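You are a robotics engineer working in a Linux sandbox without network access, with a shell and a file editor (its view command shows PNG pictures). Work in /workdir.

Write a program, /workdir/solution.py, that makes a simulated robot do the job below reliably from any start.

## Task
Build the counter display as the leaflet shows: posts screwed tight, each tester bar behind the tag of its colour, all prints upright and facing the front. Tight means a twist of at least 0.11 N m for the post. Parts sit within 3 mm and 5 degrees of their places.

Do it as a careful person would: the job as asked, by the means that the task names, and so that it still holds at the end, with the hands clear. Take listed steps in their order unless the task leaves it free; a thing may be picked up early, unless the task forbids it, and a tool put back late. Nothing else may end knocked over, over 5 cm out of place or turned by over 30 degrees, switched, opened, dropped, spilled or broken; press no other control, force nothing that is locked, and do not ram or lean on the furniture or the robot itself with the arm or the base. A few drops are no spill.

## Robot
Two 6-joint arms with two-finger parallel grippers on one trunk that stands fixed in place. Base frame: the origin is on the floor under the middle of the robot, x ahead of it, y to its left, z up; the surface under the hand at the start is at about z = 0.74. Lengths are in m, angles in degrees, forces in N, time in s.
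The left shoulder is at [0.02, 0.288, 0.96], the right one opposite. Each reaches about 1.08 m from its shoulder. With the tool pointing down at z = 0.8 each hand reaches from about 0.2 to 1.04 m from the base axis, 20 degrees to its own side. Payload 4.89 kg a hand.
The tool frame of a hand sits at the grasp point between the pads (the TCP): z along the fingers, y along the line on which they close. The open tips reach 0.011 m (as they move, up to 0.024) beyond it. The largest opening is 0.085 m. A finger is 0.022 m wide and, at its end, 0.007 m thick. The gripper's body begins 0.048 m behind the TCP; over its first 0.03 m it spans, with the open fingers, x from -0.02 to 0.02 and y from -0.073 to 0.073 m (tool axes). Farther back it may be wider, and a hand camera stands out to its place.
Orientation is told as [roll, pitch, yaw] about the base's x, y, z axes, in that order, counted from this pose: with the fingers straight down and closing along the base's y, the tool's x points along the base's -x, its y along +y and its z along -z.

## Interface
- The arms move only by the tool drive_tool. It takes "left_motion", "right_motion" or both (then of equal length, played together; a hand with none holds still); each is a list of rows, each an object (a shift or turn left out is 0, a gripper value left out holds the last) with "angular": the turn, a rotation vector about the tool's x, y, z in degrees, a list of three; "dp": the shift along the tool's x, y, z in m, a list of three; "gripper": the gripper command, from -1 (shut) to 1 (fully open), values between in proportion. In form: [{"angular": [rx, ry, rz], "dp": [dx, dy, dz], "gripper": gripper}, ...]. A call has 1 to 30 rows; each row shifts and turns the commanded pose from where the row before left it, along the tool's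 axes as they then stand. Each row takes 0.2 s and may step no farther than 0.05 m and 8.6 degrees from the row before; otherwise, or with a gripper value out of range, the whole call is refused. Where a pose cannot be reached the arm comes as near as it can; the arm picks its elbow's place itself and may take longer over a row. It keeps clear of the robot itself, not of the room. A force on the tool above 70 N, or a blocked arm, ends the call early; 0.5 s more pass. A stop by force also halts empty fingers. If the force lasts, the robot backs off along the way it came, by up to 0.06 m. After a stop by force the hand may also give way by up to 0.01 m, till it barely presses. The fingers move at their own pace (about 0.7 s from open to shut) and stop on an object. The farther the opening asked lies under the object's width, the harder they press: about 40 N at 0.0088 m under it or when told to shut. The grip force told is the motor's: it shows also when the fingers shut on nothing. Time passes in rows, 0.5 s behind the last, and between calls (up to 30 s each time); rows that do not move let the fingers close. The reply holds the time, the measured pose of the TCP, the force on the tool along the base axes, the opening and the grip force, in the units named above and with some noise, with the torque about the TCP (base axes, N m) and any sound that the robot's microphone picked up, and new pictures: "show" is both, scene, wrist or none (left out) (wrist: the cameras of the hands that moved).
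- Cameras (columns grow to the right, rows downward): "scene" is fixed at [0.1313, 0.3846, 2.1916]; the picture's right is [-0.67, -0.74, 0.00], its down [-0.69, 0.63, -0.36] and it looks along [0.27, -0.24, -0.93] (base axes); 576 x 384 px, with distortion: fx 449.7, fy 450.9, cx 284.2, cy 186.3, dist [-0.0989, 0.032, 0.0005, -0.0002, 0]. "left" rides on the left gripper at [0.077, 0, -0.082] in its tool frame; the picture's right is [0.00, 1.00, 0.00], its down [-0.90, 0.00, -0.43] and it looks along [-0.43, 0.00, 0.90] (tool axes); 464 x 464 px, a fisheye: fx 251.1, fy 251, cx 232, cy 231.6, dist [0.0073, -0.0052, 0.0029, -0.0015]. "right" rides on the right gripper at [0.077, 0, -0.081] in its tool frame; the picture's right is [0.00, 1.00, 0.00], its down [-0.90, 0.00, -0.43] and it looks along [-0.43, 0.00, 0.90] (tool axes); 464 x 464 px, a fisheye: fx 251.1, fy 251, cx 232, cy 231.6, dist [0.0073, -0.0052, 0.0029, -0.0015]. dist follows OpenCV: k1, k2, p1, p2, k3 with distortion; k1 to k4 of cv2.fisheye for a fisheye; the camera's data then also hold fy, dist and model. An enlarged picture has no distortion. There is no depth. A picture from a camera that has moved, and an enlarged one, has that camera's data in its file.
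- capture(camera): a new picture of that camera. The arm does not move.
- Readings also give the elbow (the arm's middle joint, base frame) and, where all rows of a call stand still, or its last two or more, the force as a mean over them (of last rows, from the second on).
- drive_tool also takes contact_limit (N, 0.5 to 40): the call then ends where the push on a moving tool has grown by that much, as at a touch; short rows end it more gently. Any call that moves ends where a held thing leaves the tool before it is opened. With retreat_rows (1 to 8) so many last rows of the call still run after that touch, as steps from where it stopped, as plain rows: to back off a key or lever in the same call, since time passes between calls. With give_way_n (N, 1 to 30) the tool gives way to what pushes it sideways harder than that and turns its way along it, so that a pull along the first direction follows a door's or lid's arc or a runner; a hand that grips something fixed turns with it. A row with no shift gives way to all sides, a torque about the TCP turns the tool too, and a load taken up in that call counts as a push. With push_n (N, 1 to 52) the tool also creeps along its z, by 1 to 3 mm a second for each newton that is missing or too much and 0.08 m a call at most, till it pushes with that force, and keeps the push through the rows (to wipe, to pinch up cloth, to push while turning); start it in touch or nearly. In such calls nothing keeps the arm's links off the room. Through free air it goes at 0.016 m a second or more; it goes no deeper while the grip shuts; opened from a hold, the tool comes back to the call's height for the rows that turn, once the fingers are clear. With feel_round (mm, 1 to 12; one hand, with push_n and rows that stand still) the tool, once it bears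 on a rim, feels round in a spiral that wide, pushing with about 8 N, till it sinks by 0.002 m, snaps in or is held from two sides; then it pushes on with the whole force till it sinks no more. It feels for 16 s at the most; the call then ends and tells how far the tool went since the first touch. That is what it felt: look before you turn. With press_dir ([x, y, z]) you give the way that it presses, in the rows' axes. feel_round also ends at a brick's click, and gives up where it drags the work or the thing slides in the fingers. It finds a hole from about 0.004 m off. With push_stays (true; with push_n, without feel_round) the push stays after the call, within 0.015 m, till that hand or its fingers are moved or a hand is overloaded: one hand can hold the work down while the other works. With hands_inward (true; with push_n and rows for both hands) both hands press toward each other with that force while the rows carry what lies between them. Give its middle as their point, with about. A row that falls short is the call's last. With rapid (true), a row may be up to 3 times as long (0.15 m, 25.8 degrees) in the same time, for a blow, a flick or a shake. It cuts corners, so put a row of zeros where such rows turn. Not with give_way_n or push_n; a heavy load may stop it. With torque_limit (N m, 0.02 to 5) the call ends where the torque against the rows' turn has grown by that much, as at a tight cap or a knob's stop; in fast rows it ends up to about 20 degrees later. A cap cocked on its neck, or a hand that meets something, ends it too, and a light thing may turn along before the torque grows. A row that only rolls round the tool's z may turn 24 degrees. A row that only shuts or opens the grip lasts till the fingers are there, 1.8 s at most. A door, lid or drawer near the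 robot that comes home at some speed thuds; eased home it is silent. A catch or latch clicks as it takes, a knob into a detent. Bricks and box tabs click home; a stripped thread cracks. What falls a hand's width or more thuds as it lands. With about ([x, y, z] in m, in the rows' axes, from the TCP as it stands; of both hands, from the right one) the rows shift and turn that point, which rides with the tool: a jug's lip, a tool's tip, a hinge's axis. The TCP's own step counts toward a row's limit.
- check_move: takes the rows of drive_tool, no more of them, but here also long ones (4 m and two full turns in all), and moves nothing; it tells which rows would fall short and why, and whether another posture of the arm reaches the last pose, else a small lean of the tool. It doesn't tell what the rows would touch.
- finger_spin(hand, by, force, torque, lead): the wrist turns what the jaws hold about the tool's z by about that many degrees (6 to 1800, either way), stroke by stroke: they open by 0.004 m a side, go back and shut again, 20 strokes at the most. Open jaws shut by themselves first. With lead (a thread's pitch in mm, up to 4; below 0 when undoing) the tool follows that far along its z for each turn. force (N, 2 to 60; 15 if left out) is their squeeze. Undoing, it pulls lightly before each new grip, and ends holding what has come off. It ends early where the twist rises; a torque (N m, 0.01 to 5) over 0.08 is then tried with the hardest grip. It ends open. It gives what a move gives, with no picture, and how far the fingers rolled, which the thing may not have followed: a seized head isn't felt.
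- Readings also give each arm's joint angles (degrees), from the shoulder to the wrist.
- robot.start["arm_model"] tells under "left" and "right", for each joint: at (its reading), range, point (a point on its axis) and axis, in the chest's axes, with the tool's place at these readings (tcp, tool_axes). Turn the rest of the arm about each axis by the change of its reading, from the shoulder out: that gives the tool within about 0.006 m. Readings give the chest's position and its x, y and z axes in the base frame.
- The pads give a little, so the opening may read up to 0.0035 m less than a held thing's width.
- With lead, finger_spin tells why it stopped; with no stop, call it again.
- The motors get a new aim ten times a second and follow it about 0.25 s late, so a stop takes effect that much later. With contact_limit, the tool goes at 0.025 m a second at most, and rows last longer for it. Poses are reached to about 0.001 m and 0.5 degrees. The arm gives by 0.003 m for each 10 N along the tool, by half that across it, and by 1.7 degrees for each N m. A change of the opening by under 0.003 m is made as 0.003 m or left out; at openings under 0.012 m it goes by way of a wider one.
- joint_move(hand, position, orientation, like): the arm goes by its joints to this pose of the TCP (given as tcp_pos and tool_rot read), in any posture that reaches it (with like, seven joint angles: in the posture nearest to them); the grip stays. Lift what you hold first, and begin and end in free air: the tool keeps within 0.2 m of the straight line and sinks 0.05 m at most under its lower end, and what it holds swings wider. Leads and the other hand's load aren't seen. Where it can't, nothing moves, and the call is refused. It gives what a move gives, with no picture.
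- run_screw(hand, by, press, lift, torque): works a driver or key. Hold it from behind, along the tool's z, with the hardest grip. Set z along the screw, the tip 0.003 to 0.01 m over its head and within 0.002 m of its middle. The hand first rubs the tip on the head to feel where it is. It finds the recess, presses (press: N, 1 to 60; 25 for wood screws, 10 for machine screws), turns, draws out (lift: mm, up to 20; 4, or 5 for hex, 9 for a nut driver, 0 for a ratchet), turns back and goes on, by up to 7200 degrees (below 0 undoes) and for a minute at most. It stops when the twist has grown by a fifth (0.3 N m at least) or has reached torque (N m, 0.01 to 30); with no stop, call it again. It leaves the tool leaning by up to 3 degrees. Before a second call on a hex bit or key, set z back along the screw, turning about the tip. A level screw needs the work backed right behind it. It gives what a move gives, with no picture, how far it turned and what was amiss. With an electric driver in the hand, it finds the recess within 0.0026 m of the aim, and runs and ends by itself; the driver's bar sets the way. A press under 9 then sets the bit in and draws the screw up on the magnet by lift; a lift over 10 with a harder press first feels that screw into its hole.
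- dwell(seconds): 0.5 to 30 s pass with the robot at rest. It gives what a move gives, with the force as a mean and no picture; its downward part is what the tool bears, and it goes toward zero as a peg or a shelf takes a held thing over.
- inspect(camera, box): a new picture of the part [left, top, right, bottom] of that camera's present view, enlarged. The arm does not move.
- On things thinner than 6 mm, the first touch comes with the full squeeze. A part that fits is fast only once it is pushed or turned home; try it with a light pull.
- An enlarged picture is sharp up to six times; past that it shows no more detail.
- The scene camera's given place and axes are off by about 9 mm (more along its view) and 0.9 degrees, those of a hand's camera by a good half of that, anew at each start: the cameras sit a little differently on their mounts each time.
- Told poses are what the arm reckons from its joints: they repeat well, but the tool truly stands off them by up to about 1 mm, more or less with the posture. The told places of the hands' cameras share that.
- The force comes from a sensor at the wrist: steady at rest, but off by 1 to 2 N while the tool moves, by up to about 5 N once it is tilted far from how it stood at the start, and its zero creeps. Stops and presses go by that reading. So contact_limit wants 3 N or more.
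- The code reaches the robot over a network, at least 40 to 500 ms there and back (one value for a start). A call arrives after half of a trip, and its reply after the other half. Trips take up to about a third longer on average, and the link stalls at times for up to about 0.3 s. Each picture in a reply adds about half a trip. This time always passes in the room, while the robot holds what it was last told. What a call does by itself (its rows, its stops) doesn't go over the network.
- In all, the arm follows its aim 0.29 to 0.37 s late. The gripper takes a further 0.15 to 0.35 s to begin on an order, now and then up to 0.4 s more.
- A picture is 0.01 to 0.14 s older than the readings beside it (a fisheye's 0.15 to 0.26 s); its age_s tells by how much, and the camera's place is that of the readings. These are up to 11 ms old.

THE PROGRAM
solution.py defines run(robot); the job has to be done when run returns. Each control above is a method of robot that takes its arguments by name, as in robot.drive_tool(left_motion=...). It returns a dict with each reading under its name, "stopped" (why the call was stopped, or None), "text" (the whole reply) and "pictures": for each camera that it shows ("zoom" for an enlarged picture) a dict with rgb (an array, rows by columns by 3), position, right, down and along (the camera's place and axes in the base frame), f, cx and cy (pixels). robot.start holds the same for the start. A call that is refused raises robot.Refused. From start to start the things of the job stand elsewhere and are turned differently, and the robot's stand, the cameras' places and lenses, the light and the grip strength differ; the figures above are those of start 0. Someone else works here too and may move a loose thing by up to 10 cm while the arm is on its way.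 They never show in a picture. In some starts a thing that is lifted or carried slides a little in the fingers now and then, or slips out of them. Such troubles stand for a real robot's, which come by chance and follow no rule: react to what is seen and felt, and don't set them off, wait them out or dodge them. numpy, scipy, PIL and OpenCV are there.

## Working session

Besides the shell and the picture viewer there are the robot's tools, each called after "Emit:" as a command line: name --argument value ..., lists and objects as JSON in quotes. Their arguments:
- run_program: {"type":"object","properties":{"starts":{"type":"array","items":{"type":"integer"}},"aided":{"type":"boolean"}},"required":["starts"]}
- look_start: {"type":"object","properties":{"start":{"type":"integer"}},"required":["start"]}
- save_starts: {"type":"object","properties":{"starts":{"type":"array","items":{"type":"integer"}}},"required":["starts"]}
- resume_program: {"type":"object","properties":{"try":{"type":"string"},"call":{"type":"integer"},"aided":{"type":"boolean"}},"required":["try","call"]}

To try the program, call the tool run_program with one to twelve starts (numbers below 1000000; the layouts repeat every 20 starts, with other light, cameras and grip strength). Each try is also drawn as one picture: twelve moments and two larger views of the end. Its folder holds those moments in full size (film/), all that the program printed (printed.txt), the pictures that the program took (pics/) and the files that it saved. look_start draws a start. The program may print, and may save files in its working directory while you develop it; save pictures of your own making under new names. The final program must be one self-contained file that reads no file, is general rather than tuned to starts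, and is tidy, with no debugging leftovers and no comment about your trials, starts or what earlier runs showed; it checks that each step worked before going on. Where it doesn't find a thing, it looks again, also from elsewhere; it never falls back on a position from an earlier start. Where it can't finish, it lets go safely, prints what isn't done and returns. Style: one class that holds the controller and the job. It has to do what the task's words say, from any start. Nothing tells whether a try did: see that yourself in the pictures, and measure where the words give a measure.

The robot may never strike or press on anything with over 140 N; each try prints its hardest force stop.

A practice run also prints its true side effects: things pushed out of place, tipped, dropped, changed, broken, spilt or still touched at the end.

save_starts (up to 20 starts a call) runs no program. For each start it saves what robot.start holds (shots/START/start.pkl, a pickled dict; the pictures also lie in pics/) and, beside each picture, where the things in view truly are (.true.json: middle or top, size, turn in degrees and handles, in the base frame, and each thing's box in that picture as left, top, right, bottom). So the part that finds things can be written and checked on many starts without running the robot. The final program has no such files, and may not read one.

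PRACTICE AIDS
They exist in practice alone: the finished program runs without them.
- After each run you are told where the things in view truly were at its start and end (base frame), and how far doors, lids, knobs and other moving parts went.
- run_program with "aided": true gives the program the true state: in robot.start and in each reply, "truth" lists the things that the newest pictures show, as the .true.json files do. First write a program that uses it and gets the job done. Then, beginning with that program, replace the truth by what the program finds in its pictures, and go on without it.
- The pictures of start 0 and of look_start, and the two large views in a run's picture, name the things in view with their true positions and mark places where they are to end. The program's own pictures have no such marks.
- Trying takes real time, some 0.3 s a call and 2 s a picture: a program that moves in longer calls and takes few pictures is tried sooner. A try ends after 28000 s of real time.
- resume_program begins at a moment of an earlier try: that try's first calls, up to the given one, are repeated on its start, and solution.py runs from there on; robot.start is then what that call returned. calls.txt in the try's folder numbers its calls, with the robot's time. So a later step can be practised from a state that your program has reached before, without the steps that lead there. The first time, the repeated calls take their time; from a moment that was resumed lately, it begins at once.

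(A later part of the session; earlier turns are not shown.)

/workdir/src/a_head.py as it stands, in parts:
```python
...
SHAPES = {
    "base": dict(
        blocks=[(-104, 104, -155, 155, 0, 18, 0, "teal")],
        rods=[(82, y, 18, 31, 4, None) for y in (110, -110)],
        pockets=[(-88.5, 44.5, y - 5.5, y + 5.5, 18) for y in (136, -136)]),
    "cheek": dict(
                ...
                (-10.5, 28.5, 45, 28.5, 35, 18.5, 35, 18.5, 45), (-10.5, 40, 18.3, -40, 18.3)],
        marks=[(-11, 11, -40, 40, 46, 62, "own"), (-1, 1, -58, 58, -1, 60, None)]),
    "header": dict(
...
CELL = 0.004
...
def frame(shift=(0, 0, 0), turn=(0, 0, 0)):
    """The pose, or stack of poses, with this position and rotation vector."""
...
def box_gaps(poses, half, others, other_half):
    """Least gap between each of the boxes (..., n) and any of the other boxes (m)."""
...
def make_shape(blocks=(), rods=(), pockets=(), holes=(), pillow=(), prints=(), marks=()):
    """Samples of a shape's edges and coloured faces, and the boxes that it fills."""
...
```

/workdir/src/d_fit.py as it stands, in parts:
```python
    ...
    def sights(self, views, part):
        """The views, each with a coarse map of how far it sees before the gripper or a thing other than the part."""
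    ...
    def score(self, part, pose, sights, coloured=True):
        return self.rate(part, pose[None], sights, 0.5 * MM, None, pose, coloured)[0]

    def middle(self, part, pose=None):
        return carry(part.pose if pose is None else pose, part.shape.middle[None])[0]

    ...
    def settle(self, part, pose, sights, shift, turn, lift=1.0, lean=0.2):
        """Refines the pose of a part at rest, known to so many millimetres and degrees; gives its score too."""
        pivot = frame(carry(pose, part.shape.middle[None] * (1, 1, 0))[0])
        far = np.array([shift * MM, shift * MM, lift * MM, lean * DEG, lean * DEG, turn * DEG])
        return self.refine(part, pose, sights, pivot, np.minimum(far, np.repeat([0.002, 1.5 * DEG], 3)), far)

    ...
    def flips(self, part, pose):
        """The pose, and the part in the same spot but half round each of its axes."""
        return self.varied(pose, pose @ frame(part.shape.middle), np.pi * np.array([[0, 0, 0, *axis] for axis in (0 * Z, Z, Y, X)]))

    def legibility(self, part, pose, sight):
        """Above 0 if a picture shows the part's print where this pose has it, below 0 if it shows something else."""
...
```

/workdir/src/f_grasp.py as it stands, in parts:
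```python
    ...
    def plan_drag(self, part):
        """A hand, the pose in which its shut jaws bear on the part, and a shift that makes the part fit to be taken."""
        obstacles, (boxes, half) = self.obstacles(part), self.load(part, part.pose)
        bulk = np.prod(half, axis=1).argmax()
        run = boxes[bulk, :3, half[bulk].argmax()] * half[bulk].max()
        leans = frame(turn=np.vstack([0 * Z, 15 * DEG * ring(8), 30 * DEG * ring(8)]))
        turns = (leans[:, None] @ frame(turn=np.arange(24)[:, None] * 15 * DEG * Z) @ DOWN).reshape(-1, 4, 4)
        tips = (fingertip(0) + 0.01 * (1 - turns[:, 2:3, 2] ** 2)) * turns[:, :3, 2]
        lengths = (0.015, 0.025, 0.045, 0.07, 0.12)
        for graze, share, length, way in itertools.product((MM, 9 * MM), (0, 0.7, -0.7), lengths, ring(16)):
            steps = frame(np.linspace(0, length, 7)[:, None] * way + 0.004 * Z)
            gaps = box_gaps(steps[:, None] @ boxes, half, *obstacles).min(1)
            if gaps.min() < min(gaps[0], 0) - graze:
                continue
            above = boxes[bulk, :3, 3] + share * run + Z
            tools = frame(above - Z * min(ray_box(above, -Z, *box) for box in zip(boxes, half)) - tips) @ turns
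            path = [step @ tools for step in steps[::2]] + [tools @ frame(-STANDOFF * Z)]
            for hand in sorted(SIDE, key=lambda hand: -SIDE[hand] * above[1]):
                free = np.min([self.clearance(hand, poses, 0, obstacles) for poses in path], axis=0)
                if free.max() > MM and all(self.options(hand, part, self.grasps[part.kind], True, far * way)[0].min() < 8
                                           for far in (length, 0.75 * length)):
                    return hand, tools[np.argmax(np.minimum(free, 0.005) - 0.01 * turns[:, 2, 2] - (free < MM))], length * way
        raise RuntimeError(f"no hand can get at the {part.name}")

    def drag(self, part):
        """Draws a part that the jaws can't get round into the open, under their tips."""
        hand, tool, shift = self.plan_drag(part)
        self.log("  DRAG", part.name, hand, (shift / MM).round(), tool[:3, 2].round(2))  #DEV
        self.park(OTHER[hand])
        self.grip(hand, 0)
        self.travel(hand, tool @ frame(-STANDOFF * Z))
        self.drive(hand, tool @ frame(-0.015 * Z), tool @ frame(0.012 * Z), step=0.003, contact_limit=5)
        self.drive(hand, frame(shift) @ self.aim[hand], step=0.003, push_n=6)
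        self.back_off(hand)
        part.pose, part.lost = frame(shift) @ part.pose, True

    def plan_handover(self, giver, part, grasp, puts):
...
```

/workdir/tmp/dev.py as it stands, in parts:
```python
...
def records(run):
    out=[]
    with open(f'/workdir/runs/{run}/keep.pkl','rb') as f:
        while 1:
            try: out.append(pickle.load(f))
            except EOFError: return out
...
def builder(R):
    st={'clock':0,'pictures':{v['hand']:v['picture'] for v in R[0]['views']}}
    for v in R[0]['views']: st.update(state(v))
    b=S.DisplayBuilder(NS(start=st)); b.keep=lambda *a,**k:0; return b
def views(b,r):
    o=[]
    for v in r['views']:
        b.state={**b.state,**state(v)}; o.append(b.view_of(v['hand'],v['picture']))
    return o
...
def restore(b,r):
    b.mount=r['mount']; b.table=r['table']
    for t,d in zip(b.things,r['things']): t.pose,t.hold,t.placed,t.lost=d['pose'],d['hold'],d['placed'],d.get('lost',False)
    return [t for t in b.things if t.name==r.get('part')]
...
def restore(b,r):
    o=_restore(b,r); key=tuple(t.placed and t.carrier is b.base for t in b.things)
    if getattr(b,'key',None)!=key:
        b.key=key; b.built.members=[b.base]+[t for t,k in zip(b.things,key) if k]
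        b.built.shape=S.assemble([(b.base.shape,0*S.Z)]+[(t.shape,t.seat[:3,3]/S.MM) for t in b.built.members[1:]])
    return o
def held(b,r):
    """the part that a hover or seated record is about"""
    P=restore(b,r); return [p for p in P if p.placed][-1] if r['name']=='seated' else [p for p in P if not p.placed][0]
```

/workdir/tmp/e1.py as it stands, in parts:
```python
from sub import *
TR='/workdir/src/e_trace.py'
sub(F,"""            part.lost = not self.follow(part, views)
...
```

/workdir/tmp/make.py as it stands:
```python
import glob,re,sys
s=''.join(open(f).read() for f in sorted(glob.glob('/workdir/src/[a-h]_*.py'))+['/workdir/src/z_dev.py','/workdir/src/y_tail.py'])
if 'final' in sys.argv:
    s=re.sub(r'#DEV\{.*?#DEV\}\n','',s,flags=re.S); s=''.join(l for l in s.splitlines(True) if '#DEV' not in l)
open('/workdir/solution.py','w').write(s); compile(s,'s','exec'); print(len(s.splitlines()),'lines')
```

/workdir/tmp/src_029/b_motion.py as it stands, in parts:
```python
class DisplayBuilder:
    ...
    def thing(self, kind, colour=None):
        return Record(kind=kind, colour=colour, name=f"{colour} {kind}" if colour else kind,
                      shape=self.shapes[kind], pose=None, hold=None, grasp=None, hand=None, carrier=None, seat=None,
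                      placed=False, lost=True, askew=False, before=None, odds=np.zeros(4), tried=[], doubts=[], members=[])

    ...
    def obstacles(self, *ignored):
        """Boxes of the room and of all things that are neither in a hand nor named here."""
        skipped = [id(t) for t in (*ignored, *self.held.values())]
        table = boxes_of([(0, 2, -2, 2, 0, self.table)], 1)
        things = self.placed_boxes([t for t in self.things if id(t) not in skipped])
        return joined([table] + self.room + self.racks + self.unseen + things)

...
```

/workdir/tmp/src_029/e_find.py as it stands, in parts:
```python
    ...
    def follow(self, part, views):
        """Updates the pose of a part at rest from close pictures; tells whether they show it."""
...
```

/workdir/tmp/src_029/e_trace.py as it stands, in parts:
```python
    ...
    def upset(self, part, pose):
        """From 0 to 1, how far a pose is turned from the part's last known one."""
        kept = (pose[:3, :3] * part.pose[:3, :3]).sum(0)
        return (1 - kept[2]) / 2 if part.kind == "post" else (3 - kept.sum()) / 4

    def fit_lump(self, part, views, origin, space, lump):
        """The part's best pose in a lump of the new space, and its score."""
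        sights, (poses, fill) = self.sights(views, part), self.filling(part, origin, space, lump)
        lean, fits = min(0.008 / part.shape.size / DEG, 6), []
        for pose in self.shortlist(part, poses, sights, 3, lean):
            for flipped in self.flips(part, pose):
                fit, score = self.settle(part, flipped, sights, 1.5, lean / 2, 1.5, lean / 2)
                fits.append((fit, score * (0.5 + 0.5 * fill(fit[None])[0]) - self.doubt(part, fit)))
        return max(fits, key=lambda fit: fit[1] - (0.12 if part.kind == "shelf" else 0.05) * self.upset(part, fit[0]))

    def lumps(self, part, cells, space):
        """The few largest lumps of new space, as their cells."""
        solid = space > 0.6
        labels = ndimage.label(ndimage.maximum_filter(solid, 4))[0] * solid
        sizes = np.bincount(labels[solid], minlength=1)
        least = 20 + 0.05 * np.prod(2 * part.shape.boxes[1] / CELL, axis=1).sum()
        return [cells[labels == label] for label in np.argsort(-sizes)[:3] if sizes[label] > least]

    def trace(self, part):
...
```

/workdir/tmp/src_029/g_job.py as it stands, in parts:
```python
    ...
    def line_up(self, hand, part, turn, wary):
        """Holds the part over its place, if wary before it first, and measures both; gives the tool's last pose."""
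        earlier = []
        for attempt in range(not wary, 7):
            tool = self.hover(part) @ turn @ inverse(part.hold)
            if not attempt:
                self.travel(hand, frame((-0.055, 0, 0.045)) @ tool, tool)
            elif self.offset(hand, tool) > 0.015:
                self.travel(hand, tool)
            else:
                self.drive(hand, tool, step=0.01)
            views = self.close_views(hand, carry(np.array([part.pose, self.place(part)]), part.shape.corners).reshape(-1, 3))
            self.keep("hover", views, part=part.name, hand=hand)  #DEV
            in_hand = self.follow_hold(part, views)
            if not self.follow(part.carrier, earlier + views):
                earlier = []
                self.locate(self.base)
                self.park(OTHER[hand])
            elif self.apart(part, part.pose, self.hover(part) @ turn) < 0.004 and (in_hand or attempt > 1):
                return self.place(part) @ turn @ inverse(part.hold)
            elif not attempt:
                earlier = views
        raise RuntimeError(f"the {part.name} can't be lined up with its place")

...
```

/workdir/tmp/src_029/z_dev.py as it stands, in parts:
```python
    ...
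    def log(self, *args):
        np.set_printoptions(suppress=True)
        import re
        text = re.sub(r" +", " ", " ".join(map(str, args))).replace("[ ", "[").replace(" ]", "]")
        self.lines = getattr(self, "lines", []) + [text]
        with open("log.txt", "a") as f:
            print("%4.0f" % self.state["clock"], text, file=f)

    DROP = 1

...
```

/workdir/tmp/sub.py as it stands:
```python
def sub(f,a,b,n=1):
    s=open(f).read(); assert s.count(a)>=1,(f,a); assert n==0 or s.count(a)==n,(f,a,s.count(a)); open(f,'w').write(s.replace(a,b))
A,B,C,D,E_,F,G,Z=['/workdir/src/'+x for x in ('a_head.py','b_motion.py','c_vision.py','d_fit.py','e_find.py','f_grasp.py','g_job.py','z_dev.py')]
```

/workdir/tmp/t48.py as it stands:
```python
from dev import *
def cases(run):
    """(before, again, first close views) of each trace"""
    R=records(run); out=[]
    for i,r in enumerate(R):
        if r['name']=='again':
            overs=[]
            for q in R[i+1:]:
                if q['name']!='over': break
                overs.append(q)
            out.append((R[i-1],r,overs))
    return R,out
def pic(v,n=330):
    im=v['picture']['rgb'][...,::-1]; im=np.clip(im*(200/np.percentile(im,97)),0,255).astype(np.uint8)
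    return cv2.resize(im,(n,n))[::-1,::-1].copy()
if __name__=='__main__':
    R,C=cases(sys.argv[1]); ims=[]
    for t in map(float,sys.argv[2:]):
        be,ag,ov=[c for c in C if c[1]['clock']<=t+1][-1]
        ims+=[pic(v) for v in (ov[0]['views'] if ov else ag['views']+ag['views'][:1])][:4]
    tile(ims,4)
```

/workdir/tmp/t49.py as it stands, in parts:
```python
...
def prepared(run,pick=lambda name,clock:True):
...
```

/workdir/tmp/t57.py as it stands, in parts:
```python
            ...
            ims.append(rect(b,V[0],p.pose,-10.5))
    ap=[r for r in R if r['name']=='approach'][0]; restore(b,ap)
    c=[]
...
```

View /workdir/tmp/a.png

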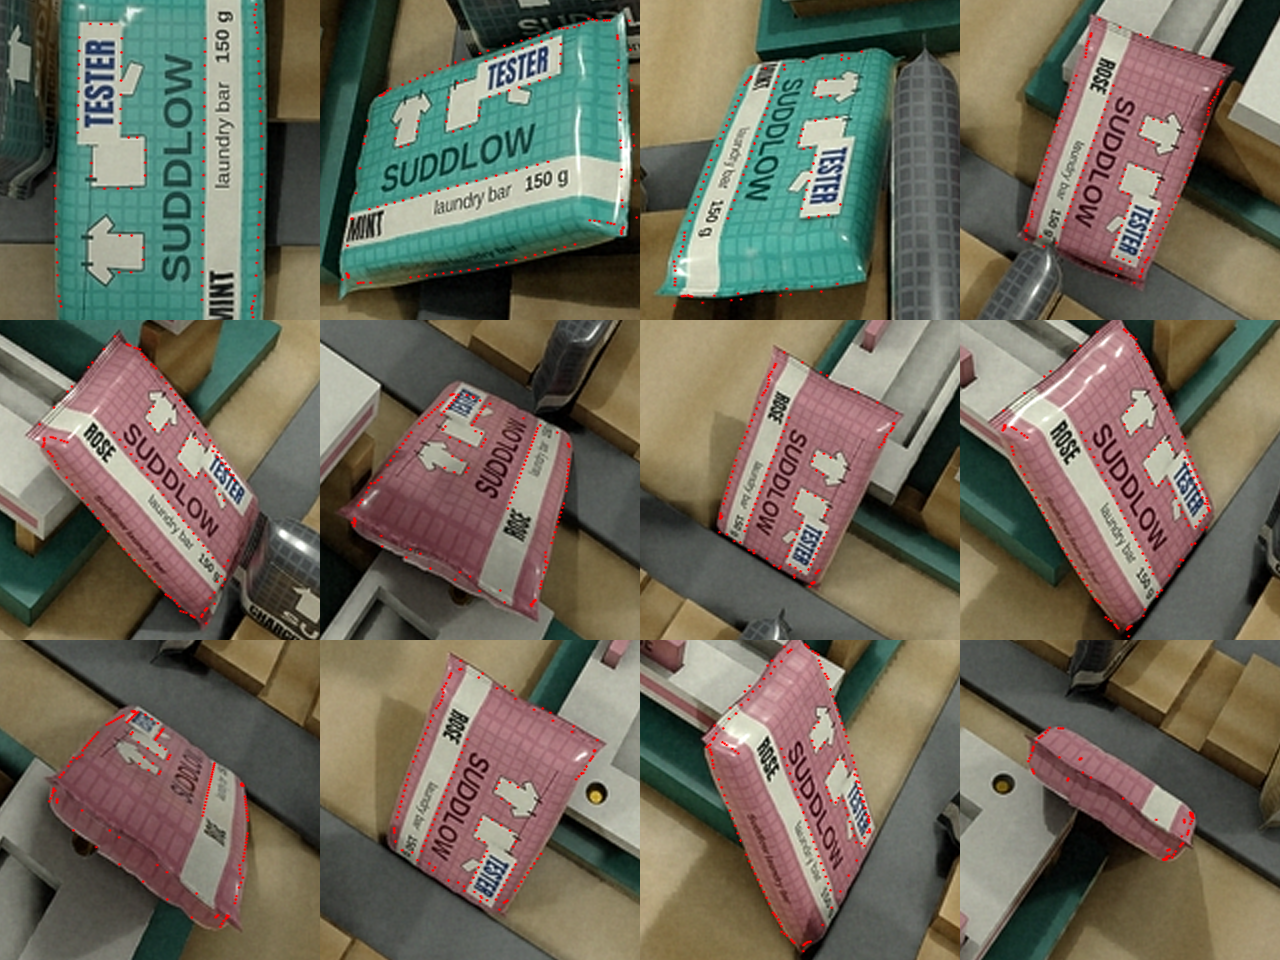

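```bash
cd /workdir/tmp; cat > t59.py <<'EOF'
from t49 import *
import pickle,copy
# cache of bar cases -> quick benchmark of marks variants
VAR={
 'old':[(-11,11,-40,40,46,62,"own")],
 'a':[(-11,11,-40,40,55,62,"own"),(-11,-10,-40,40,29,32,"own"),(-11,-10,7,17,29,50,"own"),(10,11,-40,40,36,39,"own"),(10,11,-40,40,48,50,"own")],
 'b':[(-11,11,-40,40,55,62,"own"),(-11,-10,-40,40,22,32,"own"),(-11,-10,7,17,29,50,"own"),(-11,-10,-40,-12,29,39,"own"),(10,11,-40,40,33,50,"own"),(10,11,-40,-20,0,50,"own"),(10,11,20,40,0,50,"own"),(-11,11,-40,40,-1,1,"own")],
}
def shape(k): return S.make_shape(**{**S.SHAPES['bar'],'marks':VAR[k]+[(-1,1,-58,58,-1,60,None)]})
if __name__=='__main__':
  for run in sys.argv[2:]:
    for b,p,V,cells,space,lump,t,clock in prepared(run,lambda n,c:'bar' in n and (run[-3:],int(c)) in [('113',3185),('113',3816),('113',3975),('113',4060),('101',3495),('101',3028),('112',4182),('113',5052)]):
        old=p.shape; p.shape=shape(sys.argv[1])
        t0=time.time(); pose,s=b.fit_lump(p,V,cells[0,0,0],space,lump); b.score(p,pose,b.sights(V,p))
        pr=np.array([sum(b.legibility(p,q,x) for x in b.sights(V,p)) for q in b.flips(p,pose)],float)
        print(sys.argv[1],run[-3:],int(clock),p.name,'%.2f'%s,((b.middle(p,pose)-t['centre'])*1e3).round(1),'tilt',t['tilt'],'%.0fs'%(time.time()-t0),pr,np.array([x[0] for x in b.terms]),flush=True); p.shape=old
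EOF
(python t59.py a 029_start113 028_start101 029_start112 > o1.txt 2>&1 & python t59.py b 029_start113 028_start101 029_start112 > o2.txt 2>&1; wait); cat o1.txt o2.txt
```

```text
a 113 3185 mint bar 0.45 [-1.3 -2.7 -0.9] tilt 22 27s [-0.04 -1.57 -2.41 -1.38] [0.53 0.91 0.87 0.28]
a 113 3816 rose bar 0.59 [-0.2 -1.6  1.7] tilt 42 27s [ 1.06 -1.95 -2.86 -1.15] [0.64 0.82 0.99 0.28]
a 113 3975 rose bar 0.55 [-0.5 -1.4  1.7] tilt 56 30s [ 1.32 -1.81 -2.62 -1.02] [0.62 0.74 0.97 0.29]
a 113 4060 rose bar 0.55 [ 0.2 -0.2  2.4] tilt 57 26s [ 0.87 -1.32 -1.94 -0.85] [0.61 0.79 0.98 0.26]
a 113 5052 oat bar 0.54 [ 0.1 -1.4  2.9] tilt 90 23s [ 0.21 -0.43 -0.5  -0.39] [0.62 0.79 0.87 0.28]
a 101 3028 mint bar 0.61 [0.2 0.6 0.6] tilt 90 25s [ 0.23 -0.21 -0.37 -0.16] [0.68 0.78 0.91 0.26]
a 101 3495 charcoal bar 0.46 [-0.5 -1.3  1.7] tilt 136 29s [ 0.27 -3.43 -1.91 -3.9 ] [0.59 0.67 0.76 0.22]
a 112 4182 mint bar 0.63 [ 0.2 -0.8 -0.1] tilt 90 27s [0. 0. 0. 0.] [0.66 0.9  0.99 0.24]
b 113 3185 mint bar 0.34 [-0.5  1.5  2.7] tilt 22 26s [-0.2  -2.48 -2.91 -2.15] [0.41 0.87 0.8  0.3 ]
b 113 3816 rose bar 0.57 [-0.2 -1.3  1.2] tilt 42 26s [ 1.1  -2.03 -2.91 -1.05] [0.63 0.77 0.99 0.28]
b 113 3975 rose bar 0.55 [-0.6 -1.4  1.7] tilt 56 26s [ 1.25 -1.79 -2.61 -1.09] [0.64 0.68 0.96 0.29]
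b 113 4060 rose bar 0.51 [-0.4  0.2  3.8] tilt 57 28s [ 0.72 -1.21 -2.09 -1.  ] [0.58 0.66 0.99 0.26]
b 113 5052 oat bar 0.50 [ 0.1 -1.3  2.8] tilt 90 25s [ 0.2  -0.47 -0.53 -0.34] [0.61 0.7  0.88 0.28]
b 101 3028 mint bar 0.58 [-0.3  0.8  0.5] tilt 90 29s [ 0.17 -0.3  -0.38 -0.22] [0.66 0.76 0.91 0.26]
b 101 3495 charcoal bar 0.43 [-0.4 -0.7  0.8] tilt 136 29s [ 0.25 -3.47 -2.28 -3.96] [0.56 0.62 0.77 0.23]
b 112 4182 mint bar 0.61 [ 0.2 -0.1  0.6] tilt 90 26s [0. 0. 0. 0.] [0.67 0.84 0.99 0.25]
```

```bash
cd /workdir/tmp; cat > t60.py <<'EOF'
from t59 import *
import collections
out=collections.defaultdict(list); sh={k:shape(k) for k in ('old','a')}
for run in sys.argv[1:]:
    R=records(run); b=builder(R); b.log=lambda *a:0
    ap=[r for r in R if r['name']=='approach'][0]
    for i,r in enumerate(R):
        if r['name'] in('seated','hover','approach') and r['part'][-3:]=='bar':
            p=held(b,r); V=views(b,r); s=b.sights(V,p)
            pose=b.settle(p,p.pose,s,2,1,2,1)[0]; row=[]
            for k in sh: p.shape=sh[k]; row.append(b.score(p,pose,s))
            p.shape=sh['old']; out[r['name'],p.colour].append(row)
    r=[r for r in R[:R.index(ap)] if r['name']=='over' and len(r['views'])==3][-1]; restore(b,ap); V=views(b,r)
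    for p in b.things:
        if p.kind=='bar':
            s=b.sights(V,p); row=[]
            for k in sh: p.shape=sh[k]; row.append(b.score(p,p.pose,s))
            p.shape=sh['old']; out['survey',p.colour].append(row)
for k in sorted(out): print(k,len(out[k]),np.mean(out[k],0),np.min(out[k],0))
EOF
ls ../runs | grep 027; (python t60.py $(ls ../runs | grep 027 | head -4) > o1.txt 2>&1 & python t60.py $(ls ../runs | grep 027 | tail -4) > o2.txt 2>&1; wait); cat o1.txt o2.txt
```

```text
027_start80
027_start82
027_start84
027_start85
027_start86
027_start88
027_start89
027_start91
027_start96
027_start97
027_start98
027_start99
('approach', 'charcoal') 3 [0.54 0.54] [0.51 0.51]
('approach', 'mint') 3 [0.65 0.65] [0.63 0.63]
('approach', 'oat') 3 [0.45 0.45] [0.41 0.41]
('approach', 'rose') 4 [0.67 0.67] [0.63 0.63]
('hover', 'charcoal') 3 [0.36 0.36] [0.34 0.34]
('hover', 'mint') 4 [0.55 0.55] [0.51 0.51]
('hover', 'oat') 3 [0.52 0.52] [0.47 0.47]
('hover', 'rose') 3 [0.57 0.57] [0.53 0.53]
('seated', 'charcoal') 3 [0.58 0.58] [0.57 0.56]
('seated', 'mint') 3 [0.48 0.49] [0.47 0.48]
('seated', 'oat') 5 [0.32 0.33] [0.14 0.15]
('seated', 'rose') 3 [0.57 0.56] [0.55 0.54]
('survey', 'charcoal') 4 [0.45 0.43] [0.37 0.35]
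('survey', 'mint') 4 [0.59 0.58] [0.52 0.51]
('survey', 'oat') 4 [0.18 0.16] [0.08 0.08]
('survey', 'rose') 4 [0.67 0.66] [0.59 0.58]
('approach', 'charcoal') 4 [0.49 0.49] [0.38 0.38]
('approach', 'mint') 4 [0.63 0.63] [0.55 0.55]
('approach', 'oat') 4 [0.55 0.55] [0.5 0.5]
('approach', 'rose') 5 [0.65 0.65] [0.61 0.61]
('hover', 'charcoal') 4 [0.47 0.47] [0.35 0.35]
('hover', 'mint') 6 [0.51 0.51] [0.4 0.4]
('hover', 'oat') 4 [0.51 0.51] [0.49 0.49]
('hover', 'rose') 4 [0.54 0.54] [0.45 0.45]
('seated', 'charcoal') 4 [0.59 0.62] [0.56 0.58]
('seated', 'mint') 6 [0.53 0.55] [0.49 0.5 ]
('seated', 'oat') 5 [0.43 0.45] [0.34 0.35]
('seated', 'rose') 4 [0.55 0.55] [0.51 0.52]
('survey', 'charcoal') 4 [0.47 0.45] [0.43 0.41]
('survey', 'mint') 4 [0.6  0.59] [0.58 0.57]
('survey', 'oat') 4 [0.19 0.18] [0.12 0.11]
('survey', 'rose') 4 [0.69 0.68] [0.64 0.63]
```

```bash
cd /workdir/tmp; grep -h "search oat bar\|closer oat bar" ../runs/027_*/log.txt | cut -c1-60 | head -30; python - <<'EOF'
from sub import *
TR='/workdir/src/e_trace.py'
sub(A,"""marks=[(-11, 11, -40, 40, 46, 62, "own"), (-1, 1, -58, 58, -1, 60, None)]),""",
"""marks=[(-11, 11, -40, 40, 55, 62, "own"), (-11, -10, -40, 40, 29, 32, "own"), (-11, -10, 7, 17, 29, 50, "own"),
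               (10, 11, -40, 40, 36, 39, "own"), (10, 11, -40, 40, 48, 50, "own"), (-1, 1, -58, 58, -1, 60, None)]),""")
sub(TR,'''        """The few largest lumps of new space, as their cells."""
        solid = space > 0.6
        labels = ndimage.label(ndimage.maximum_filter(solid, 4))[0] * solid
        sizes = np.bincount(labels[solid], minlength=1)
        least = 20 + 0.05 * np.prod(2 * part.shape.boxes[1] / CELL, axis=1).sum()
        return [cells[labels == label] for label in np.argsort(-sizes)[:3] if sizes[label] > least]
''','''        """The likeliest lumps of new space, as their cells: large, resting on something and near the fall."""
        solid = space > 0.6
        labels = ndimage.label(ndimage.maximum_filter(solid, 4))[0] * solid
        least = 20 + 0.05 * np.prod(2 * part.shape.boxes[1] / CELL, axis=1).sum()
        lumps = [cells[labels == label] for label in np.flatnonzero(np.bincount(labels[solid]) > least)]
        lumps = [lump for lump in lumps if box_gaps(frame(lump[::3]), 0 * Z, *self.obstacles(part)).min() < 0.025]
        lumps.sort(key=lambda lump: np.linalg.norm((lump.mean(0) - self.middle(part))[:2]) / 0.12 - np.log(len(lump)))
        return lumps[:3]
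''')
sub(TR,'''        return max(fits, key=lambda fit: fit[1] - (0.12 if part.kind == "shelf" else 0.05) * self.upset(part, fit[0]))
''','''        return max(fits, key=lambda fit: fit[1] - (0.12 if part.kind == "shelf" else 0.05) * self.upset(part, fit[0]))
''')
sub(G,'''        earlier = []
        for attempt''','''        earlier, located = [], False
        for attempt''')
sub(G,'''            if not self.follow(part.carrier, earlier + views):
                earlier = []
''','''            if not (self.follow(part.carrier, earlier + views) or located):
                earlier, located = [], True
''')
sub(F,'''        lengths = (0.015, 0.025, 0.045, 0.07, 0.12)
''','''        lengths = np.roll([0.015, 0.025, 0.045, 0.07, 0.12], -part.drags)
''')
sub(F,'''        part.pose, part.lost = frame(shift) @ part.pose, True
''','''        part.pose, part.lost, part.drags = frame(shift) @ part.pose, True, part.drags + 1
''')
sub(A,"tried=[], doubts=[], members=[])","tried=[], drags=0, doubts=[], members=[])")
EOF
```

```text
 141  search oat bar 0.57 [444.4 -224.7 779.7] [0.1 0.2 0.6]
 137  search oat bar 0.50 [543.1 -273.7 782.2] [0. 0. 1.3]
 169  search oat bar 0.54 [443.1 -275. 781.9] [-0. -0. -0.1]
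 148  search oat bar 0.51 [592.7 -275.7 781.7] [-0. 0. 0.1]
 147  search oat bar 0.56 [446.4 -165.9 780.6] [-0. 0. -1.2]
 143  search oat bar 0.62 [541.8 -173.6 782.6] [0.1 -0. 179.
 139  search oat bar 0.65 [442.8 -274. 780.7] [0. -0. 179.6]
 136  search oat bar 0.56 [491.4 -226. 781.2] [0. 0.3 2.8]
 140  search oat bar 0.51 [492.4 -174.5 778.8] [0. 0. -0.3]
 149  search oat bar 0.55 [543. -124.8 780.4] [0. 0. -0.]
 139  search oat bar 0.59 [490.7 -171.7 781.2] [-0.4 0.3 179
 140  search oat bar 0.58 [492.5 -225. 778.7] [0.2 0.3 0.1]Traceback (most recent call last):
  File "<stdin>", line 38, in <module>
  File "/workdir/tmp/sub.py", line 2, in sub
    s=open(f).read(); assert s.count(a)>=1,(f,a); assert n==0 or s.count(a)==n,(f,a,s.count(a)); open(f,'w').write(s.replace(a,b))
                             ^^^^^^^^^^^^^
AssertionError: ('/workdir/src/a_head.py', 'tried=[], doubts=[], members=[])')
```

```bash
cd /workdir/tmp; grep -n "tried=" ../src/a_head.py; python - <<'EOF'
from sub import *
sub(A,"tried=[], doubts=[], members=[])","tried=[], drags=0, doubts=[], members=[])") if "tried=[], doubts=[], members=[])" in open(A).read() else print([l for f in (A,B) for l in open(f) if 'tried=' in l])
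EOF
cat > t61.py <<'EOF'
from t59 import *
sh={k:shape(k) for k in ('old','a')}
for run in sys.argv[1:]:
    R=records(run); b=builder(R); b.log=lambda *a:0
    ap=[r for r in R if r['name']=='approach'][0]
    for r in [r for r in R[:R.index(ap)] if r['name']=='over'][2:]:
        restore(b,ap); V=views(b,r); p=[p for p in b.things if p.name=='oat bar'][0]; s=b.sights(V,p); row=[]
        for k in sh: p.shape=sh[k]; row.append(b.score(p,p.pose,s)); row.append(b.settle(p,p.pose,s,1.5,1,.5,.1)[1])
        print(run,len(V),r['area'],np.array(row),np.array([x[0] for x in b.terms]))
EOF
python t61.py 027_start80 027_start82 027_start99
```

```text
['                      placed=False, lost=True, askew=False, before=None, odds=np.zeros(4), tried=[], doubts=[], members=[])\n']
027_start80 3 [ 0.59  0.94 -0.47 -0.07] [0.08 0.13 0.08 0.13] [0.42 0.   0.99 0.03]
027_start82 3 [ 0.69  1.04 -0.52 -0.12] [0.26 0.3  0.23 0.26] [0.41 0.32 0.7  0.06]
027_start99 3 [ 0.64  0.99 -0.47 -0.07] [0.27 0.37 0.24 0.33] [0.45 0.47 0.77 0.08]
```

```bash
cd /workdir/tmp; python - <<'EOF'
from sub import *
TR='/workdir/src/e_trace.py'
sub(B,"""                      placed=False, lost=True, askew=False, before=None, odds=np.zeros(4), tried=[], doubts=[], members=[])""",
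"""                      placed=False, lost=True, askew=False, before=None, odds=np.zeros(4), drags=0, tried=[], doubts=[],
                      members=[])""")
EOF
grep -n "drags\|located" ../src/*.py | cut -c1-140; cat t11.py | head -60
```

```text
../src/b_motion.py:34:                      placed=False, lost=True, askew=False, before=None, odds=np.zeros(4), drags=0, tried=[], doubts=[
../src/f_grasp.py:78:        lengths = np.roll([0.015, 0.025, 0.045, 0.07, 0.12], -part.drags)
../src/f_grasp.py:104:        part.pose, part.lost, part.drags = frame(shift) @ part.pose, True, part.drags + 1
../src/g_job.py:6:        earlier, located = [], False
../src/g_job.py:18:            if not (self.follow(part.carrier, earlier + views) or located):
../src/g_job.py:19:                earlier, located = [], True
from dev import *
from mock import Mock,truth
import re
class B(S.DisplayBuilder):
    def keep(s,*a,**k): pass
    def finish(s): pass
    def error(s,*a): return ''
    def log(s,*a):
        t=' '.join(map(str,a))
        if 'plan' in t:
            m=re.search(r'plan (.*) (left|right) cost (\S+) .*width (\S+) along \[(.*?)\]',t); v=np.array(m[5].split(),float)
            if float(m[3])>.5 or s.verbose: s.out.append(f"{m[1]}:{m[2][0]}{m[3]}/{np.degrees(np.arccos(-v[2])):.0f}")
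        elif 'TROUBLE' in t or '!stop' in t: s.out.append(t)
    def photograph(s,h,p=None): return NS(tool=s.tool(h))
    def sights(s,*a): return []
    DROP=0
    def search(s,part,sights,area,rests):
        if part.kind=="base": return s.bp,1
        for p in s.T:
            m=s.middle(p)
            if p.name==part.name and area[0]<m[0]<area[1] and area[2]<m[1]<area[3]: s.T=[q for q in s.T if q is not p]; return p.pose,1
        return None,0
    def calibrate(s,h,c): return len(s.viewpoints(h,S.carry(s.base.pose,s.base.shape.corners),.35,c))>2
    def refine(s,part,pose,*a): return pose,1
    def viewpoints(s,h,P,d,c,f=None,v=()):
        V=super().viewpoints(h,P,d,c,f,v)
        if f is not None: s.side.append('%d'%(100*abs(S.unit(P.mean(0)-S.carry(V[0].tool,S.LENS[None])[0])@f)))
        return V
    def grip(s,h,w):
        super().grip(h,w or s.want); s.robot.st[h+'_finger_force']=0 if w else 40
    def shut_on(s,h,part,g,pose): s.want=g.width; super().shut_on(h,part,g,pose)
    def hand_over(s,*a): s.out.append('HANDOVER'); super().hand_over(*a)
for i in map(int,sys.argv[1:]):
    m=Mock(i); m.Refused=KeyError; m.finger_spin=lambda **k:{**m.st,'stopped':'rose to the torque'}; t=time.time()
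    b=B(m); b.verbose=0; b.out=[]; b.side=[]; b.T=true_parts(b,truth(i)); b.bp=S.frame(np.array([p for p in b.T if p.name=='oat bar'][0].truth['centre'])*[1,1,0]+[.15,.255,.74])
    b.build(); print(i,b.bp[:2,3],m.calls,m.rows,round(time.time()-t),*b.out[:12],*b.side,flush=True)
```

```bash
cd /workdir; sed -i 's/^    DROP = 1/    DROP = 0/' src/z_dev.py; python tmp/make.py; cd tmp; timeout 280 python t11.py 1 8 2>&1 | cut -c1-400
```

```text
1828 lines
Stopped: the header is nowhere to be seen. Not done: header
1 [0.54 0.13] 450 5999 27   TROUBLE the header is nowhere to be seen   TROUBLE the header is nowhere to be seen   TROUBLE the header is nowhere to be seen 72 72 72 72 72 72 78 78 78 83 83 83 83 83 83 83 83 83 57 57 57 73 73 73 59 59 59 57 57 57 74 74 74 73 73 73 57 57 57 57 57 57 73 73 73 73 73 73
Stopped: the header is nowhere to be seen. Not done: header
8 [0.69 0.08] 450 6049 28 post:r0.6/14   TROUBLE the header is nowhere to be seen   TROUBLE the header is nowhere to be seen   TROUBLE the header is nowhere to be seen 72 72 72 72 72 72 83 83 83 83 83 83 83 83 83 83 83 83 73 73 73 73 73 73 73 73 73 73 73 73 73 73 73 73 73 73 73 73 73 73 73 73 73 73 73 73 73 73
```

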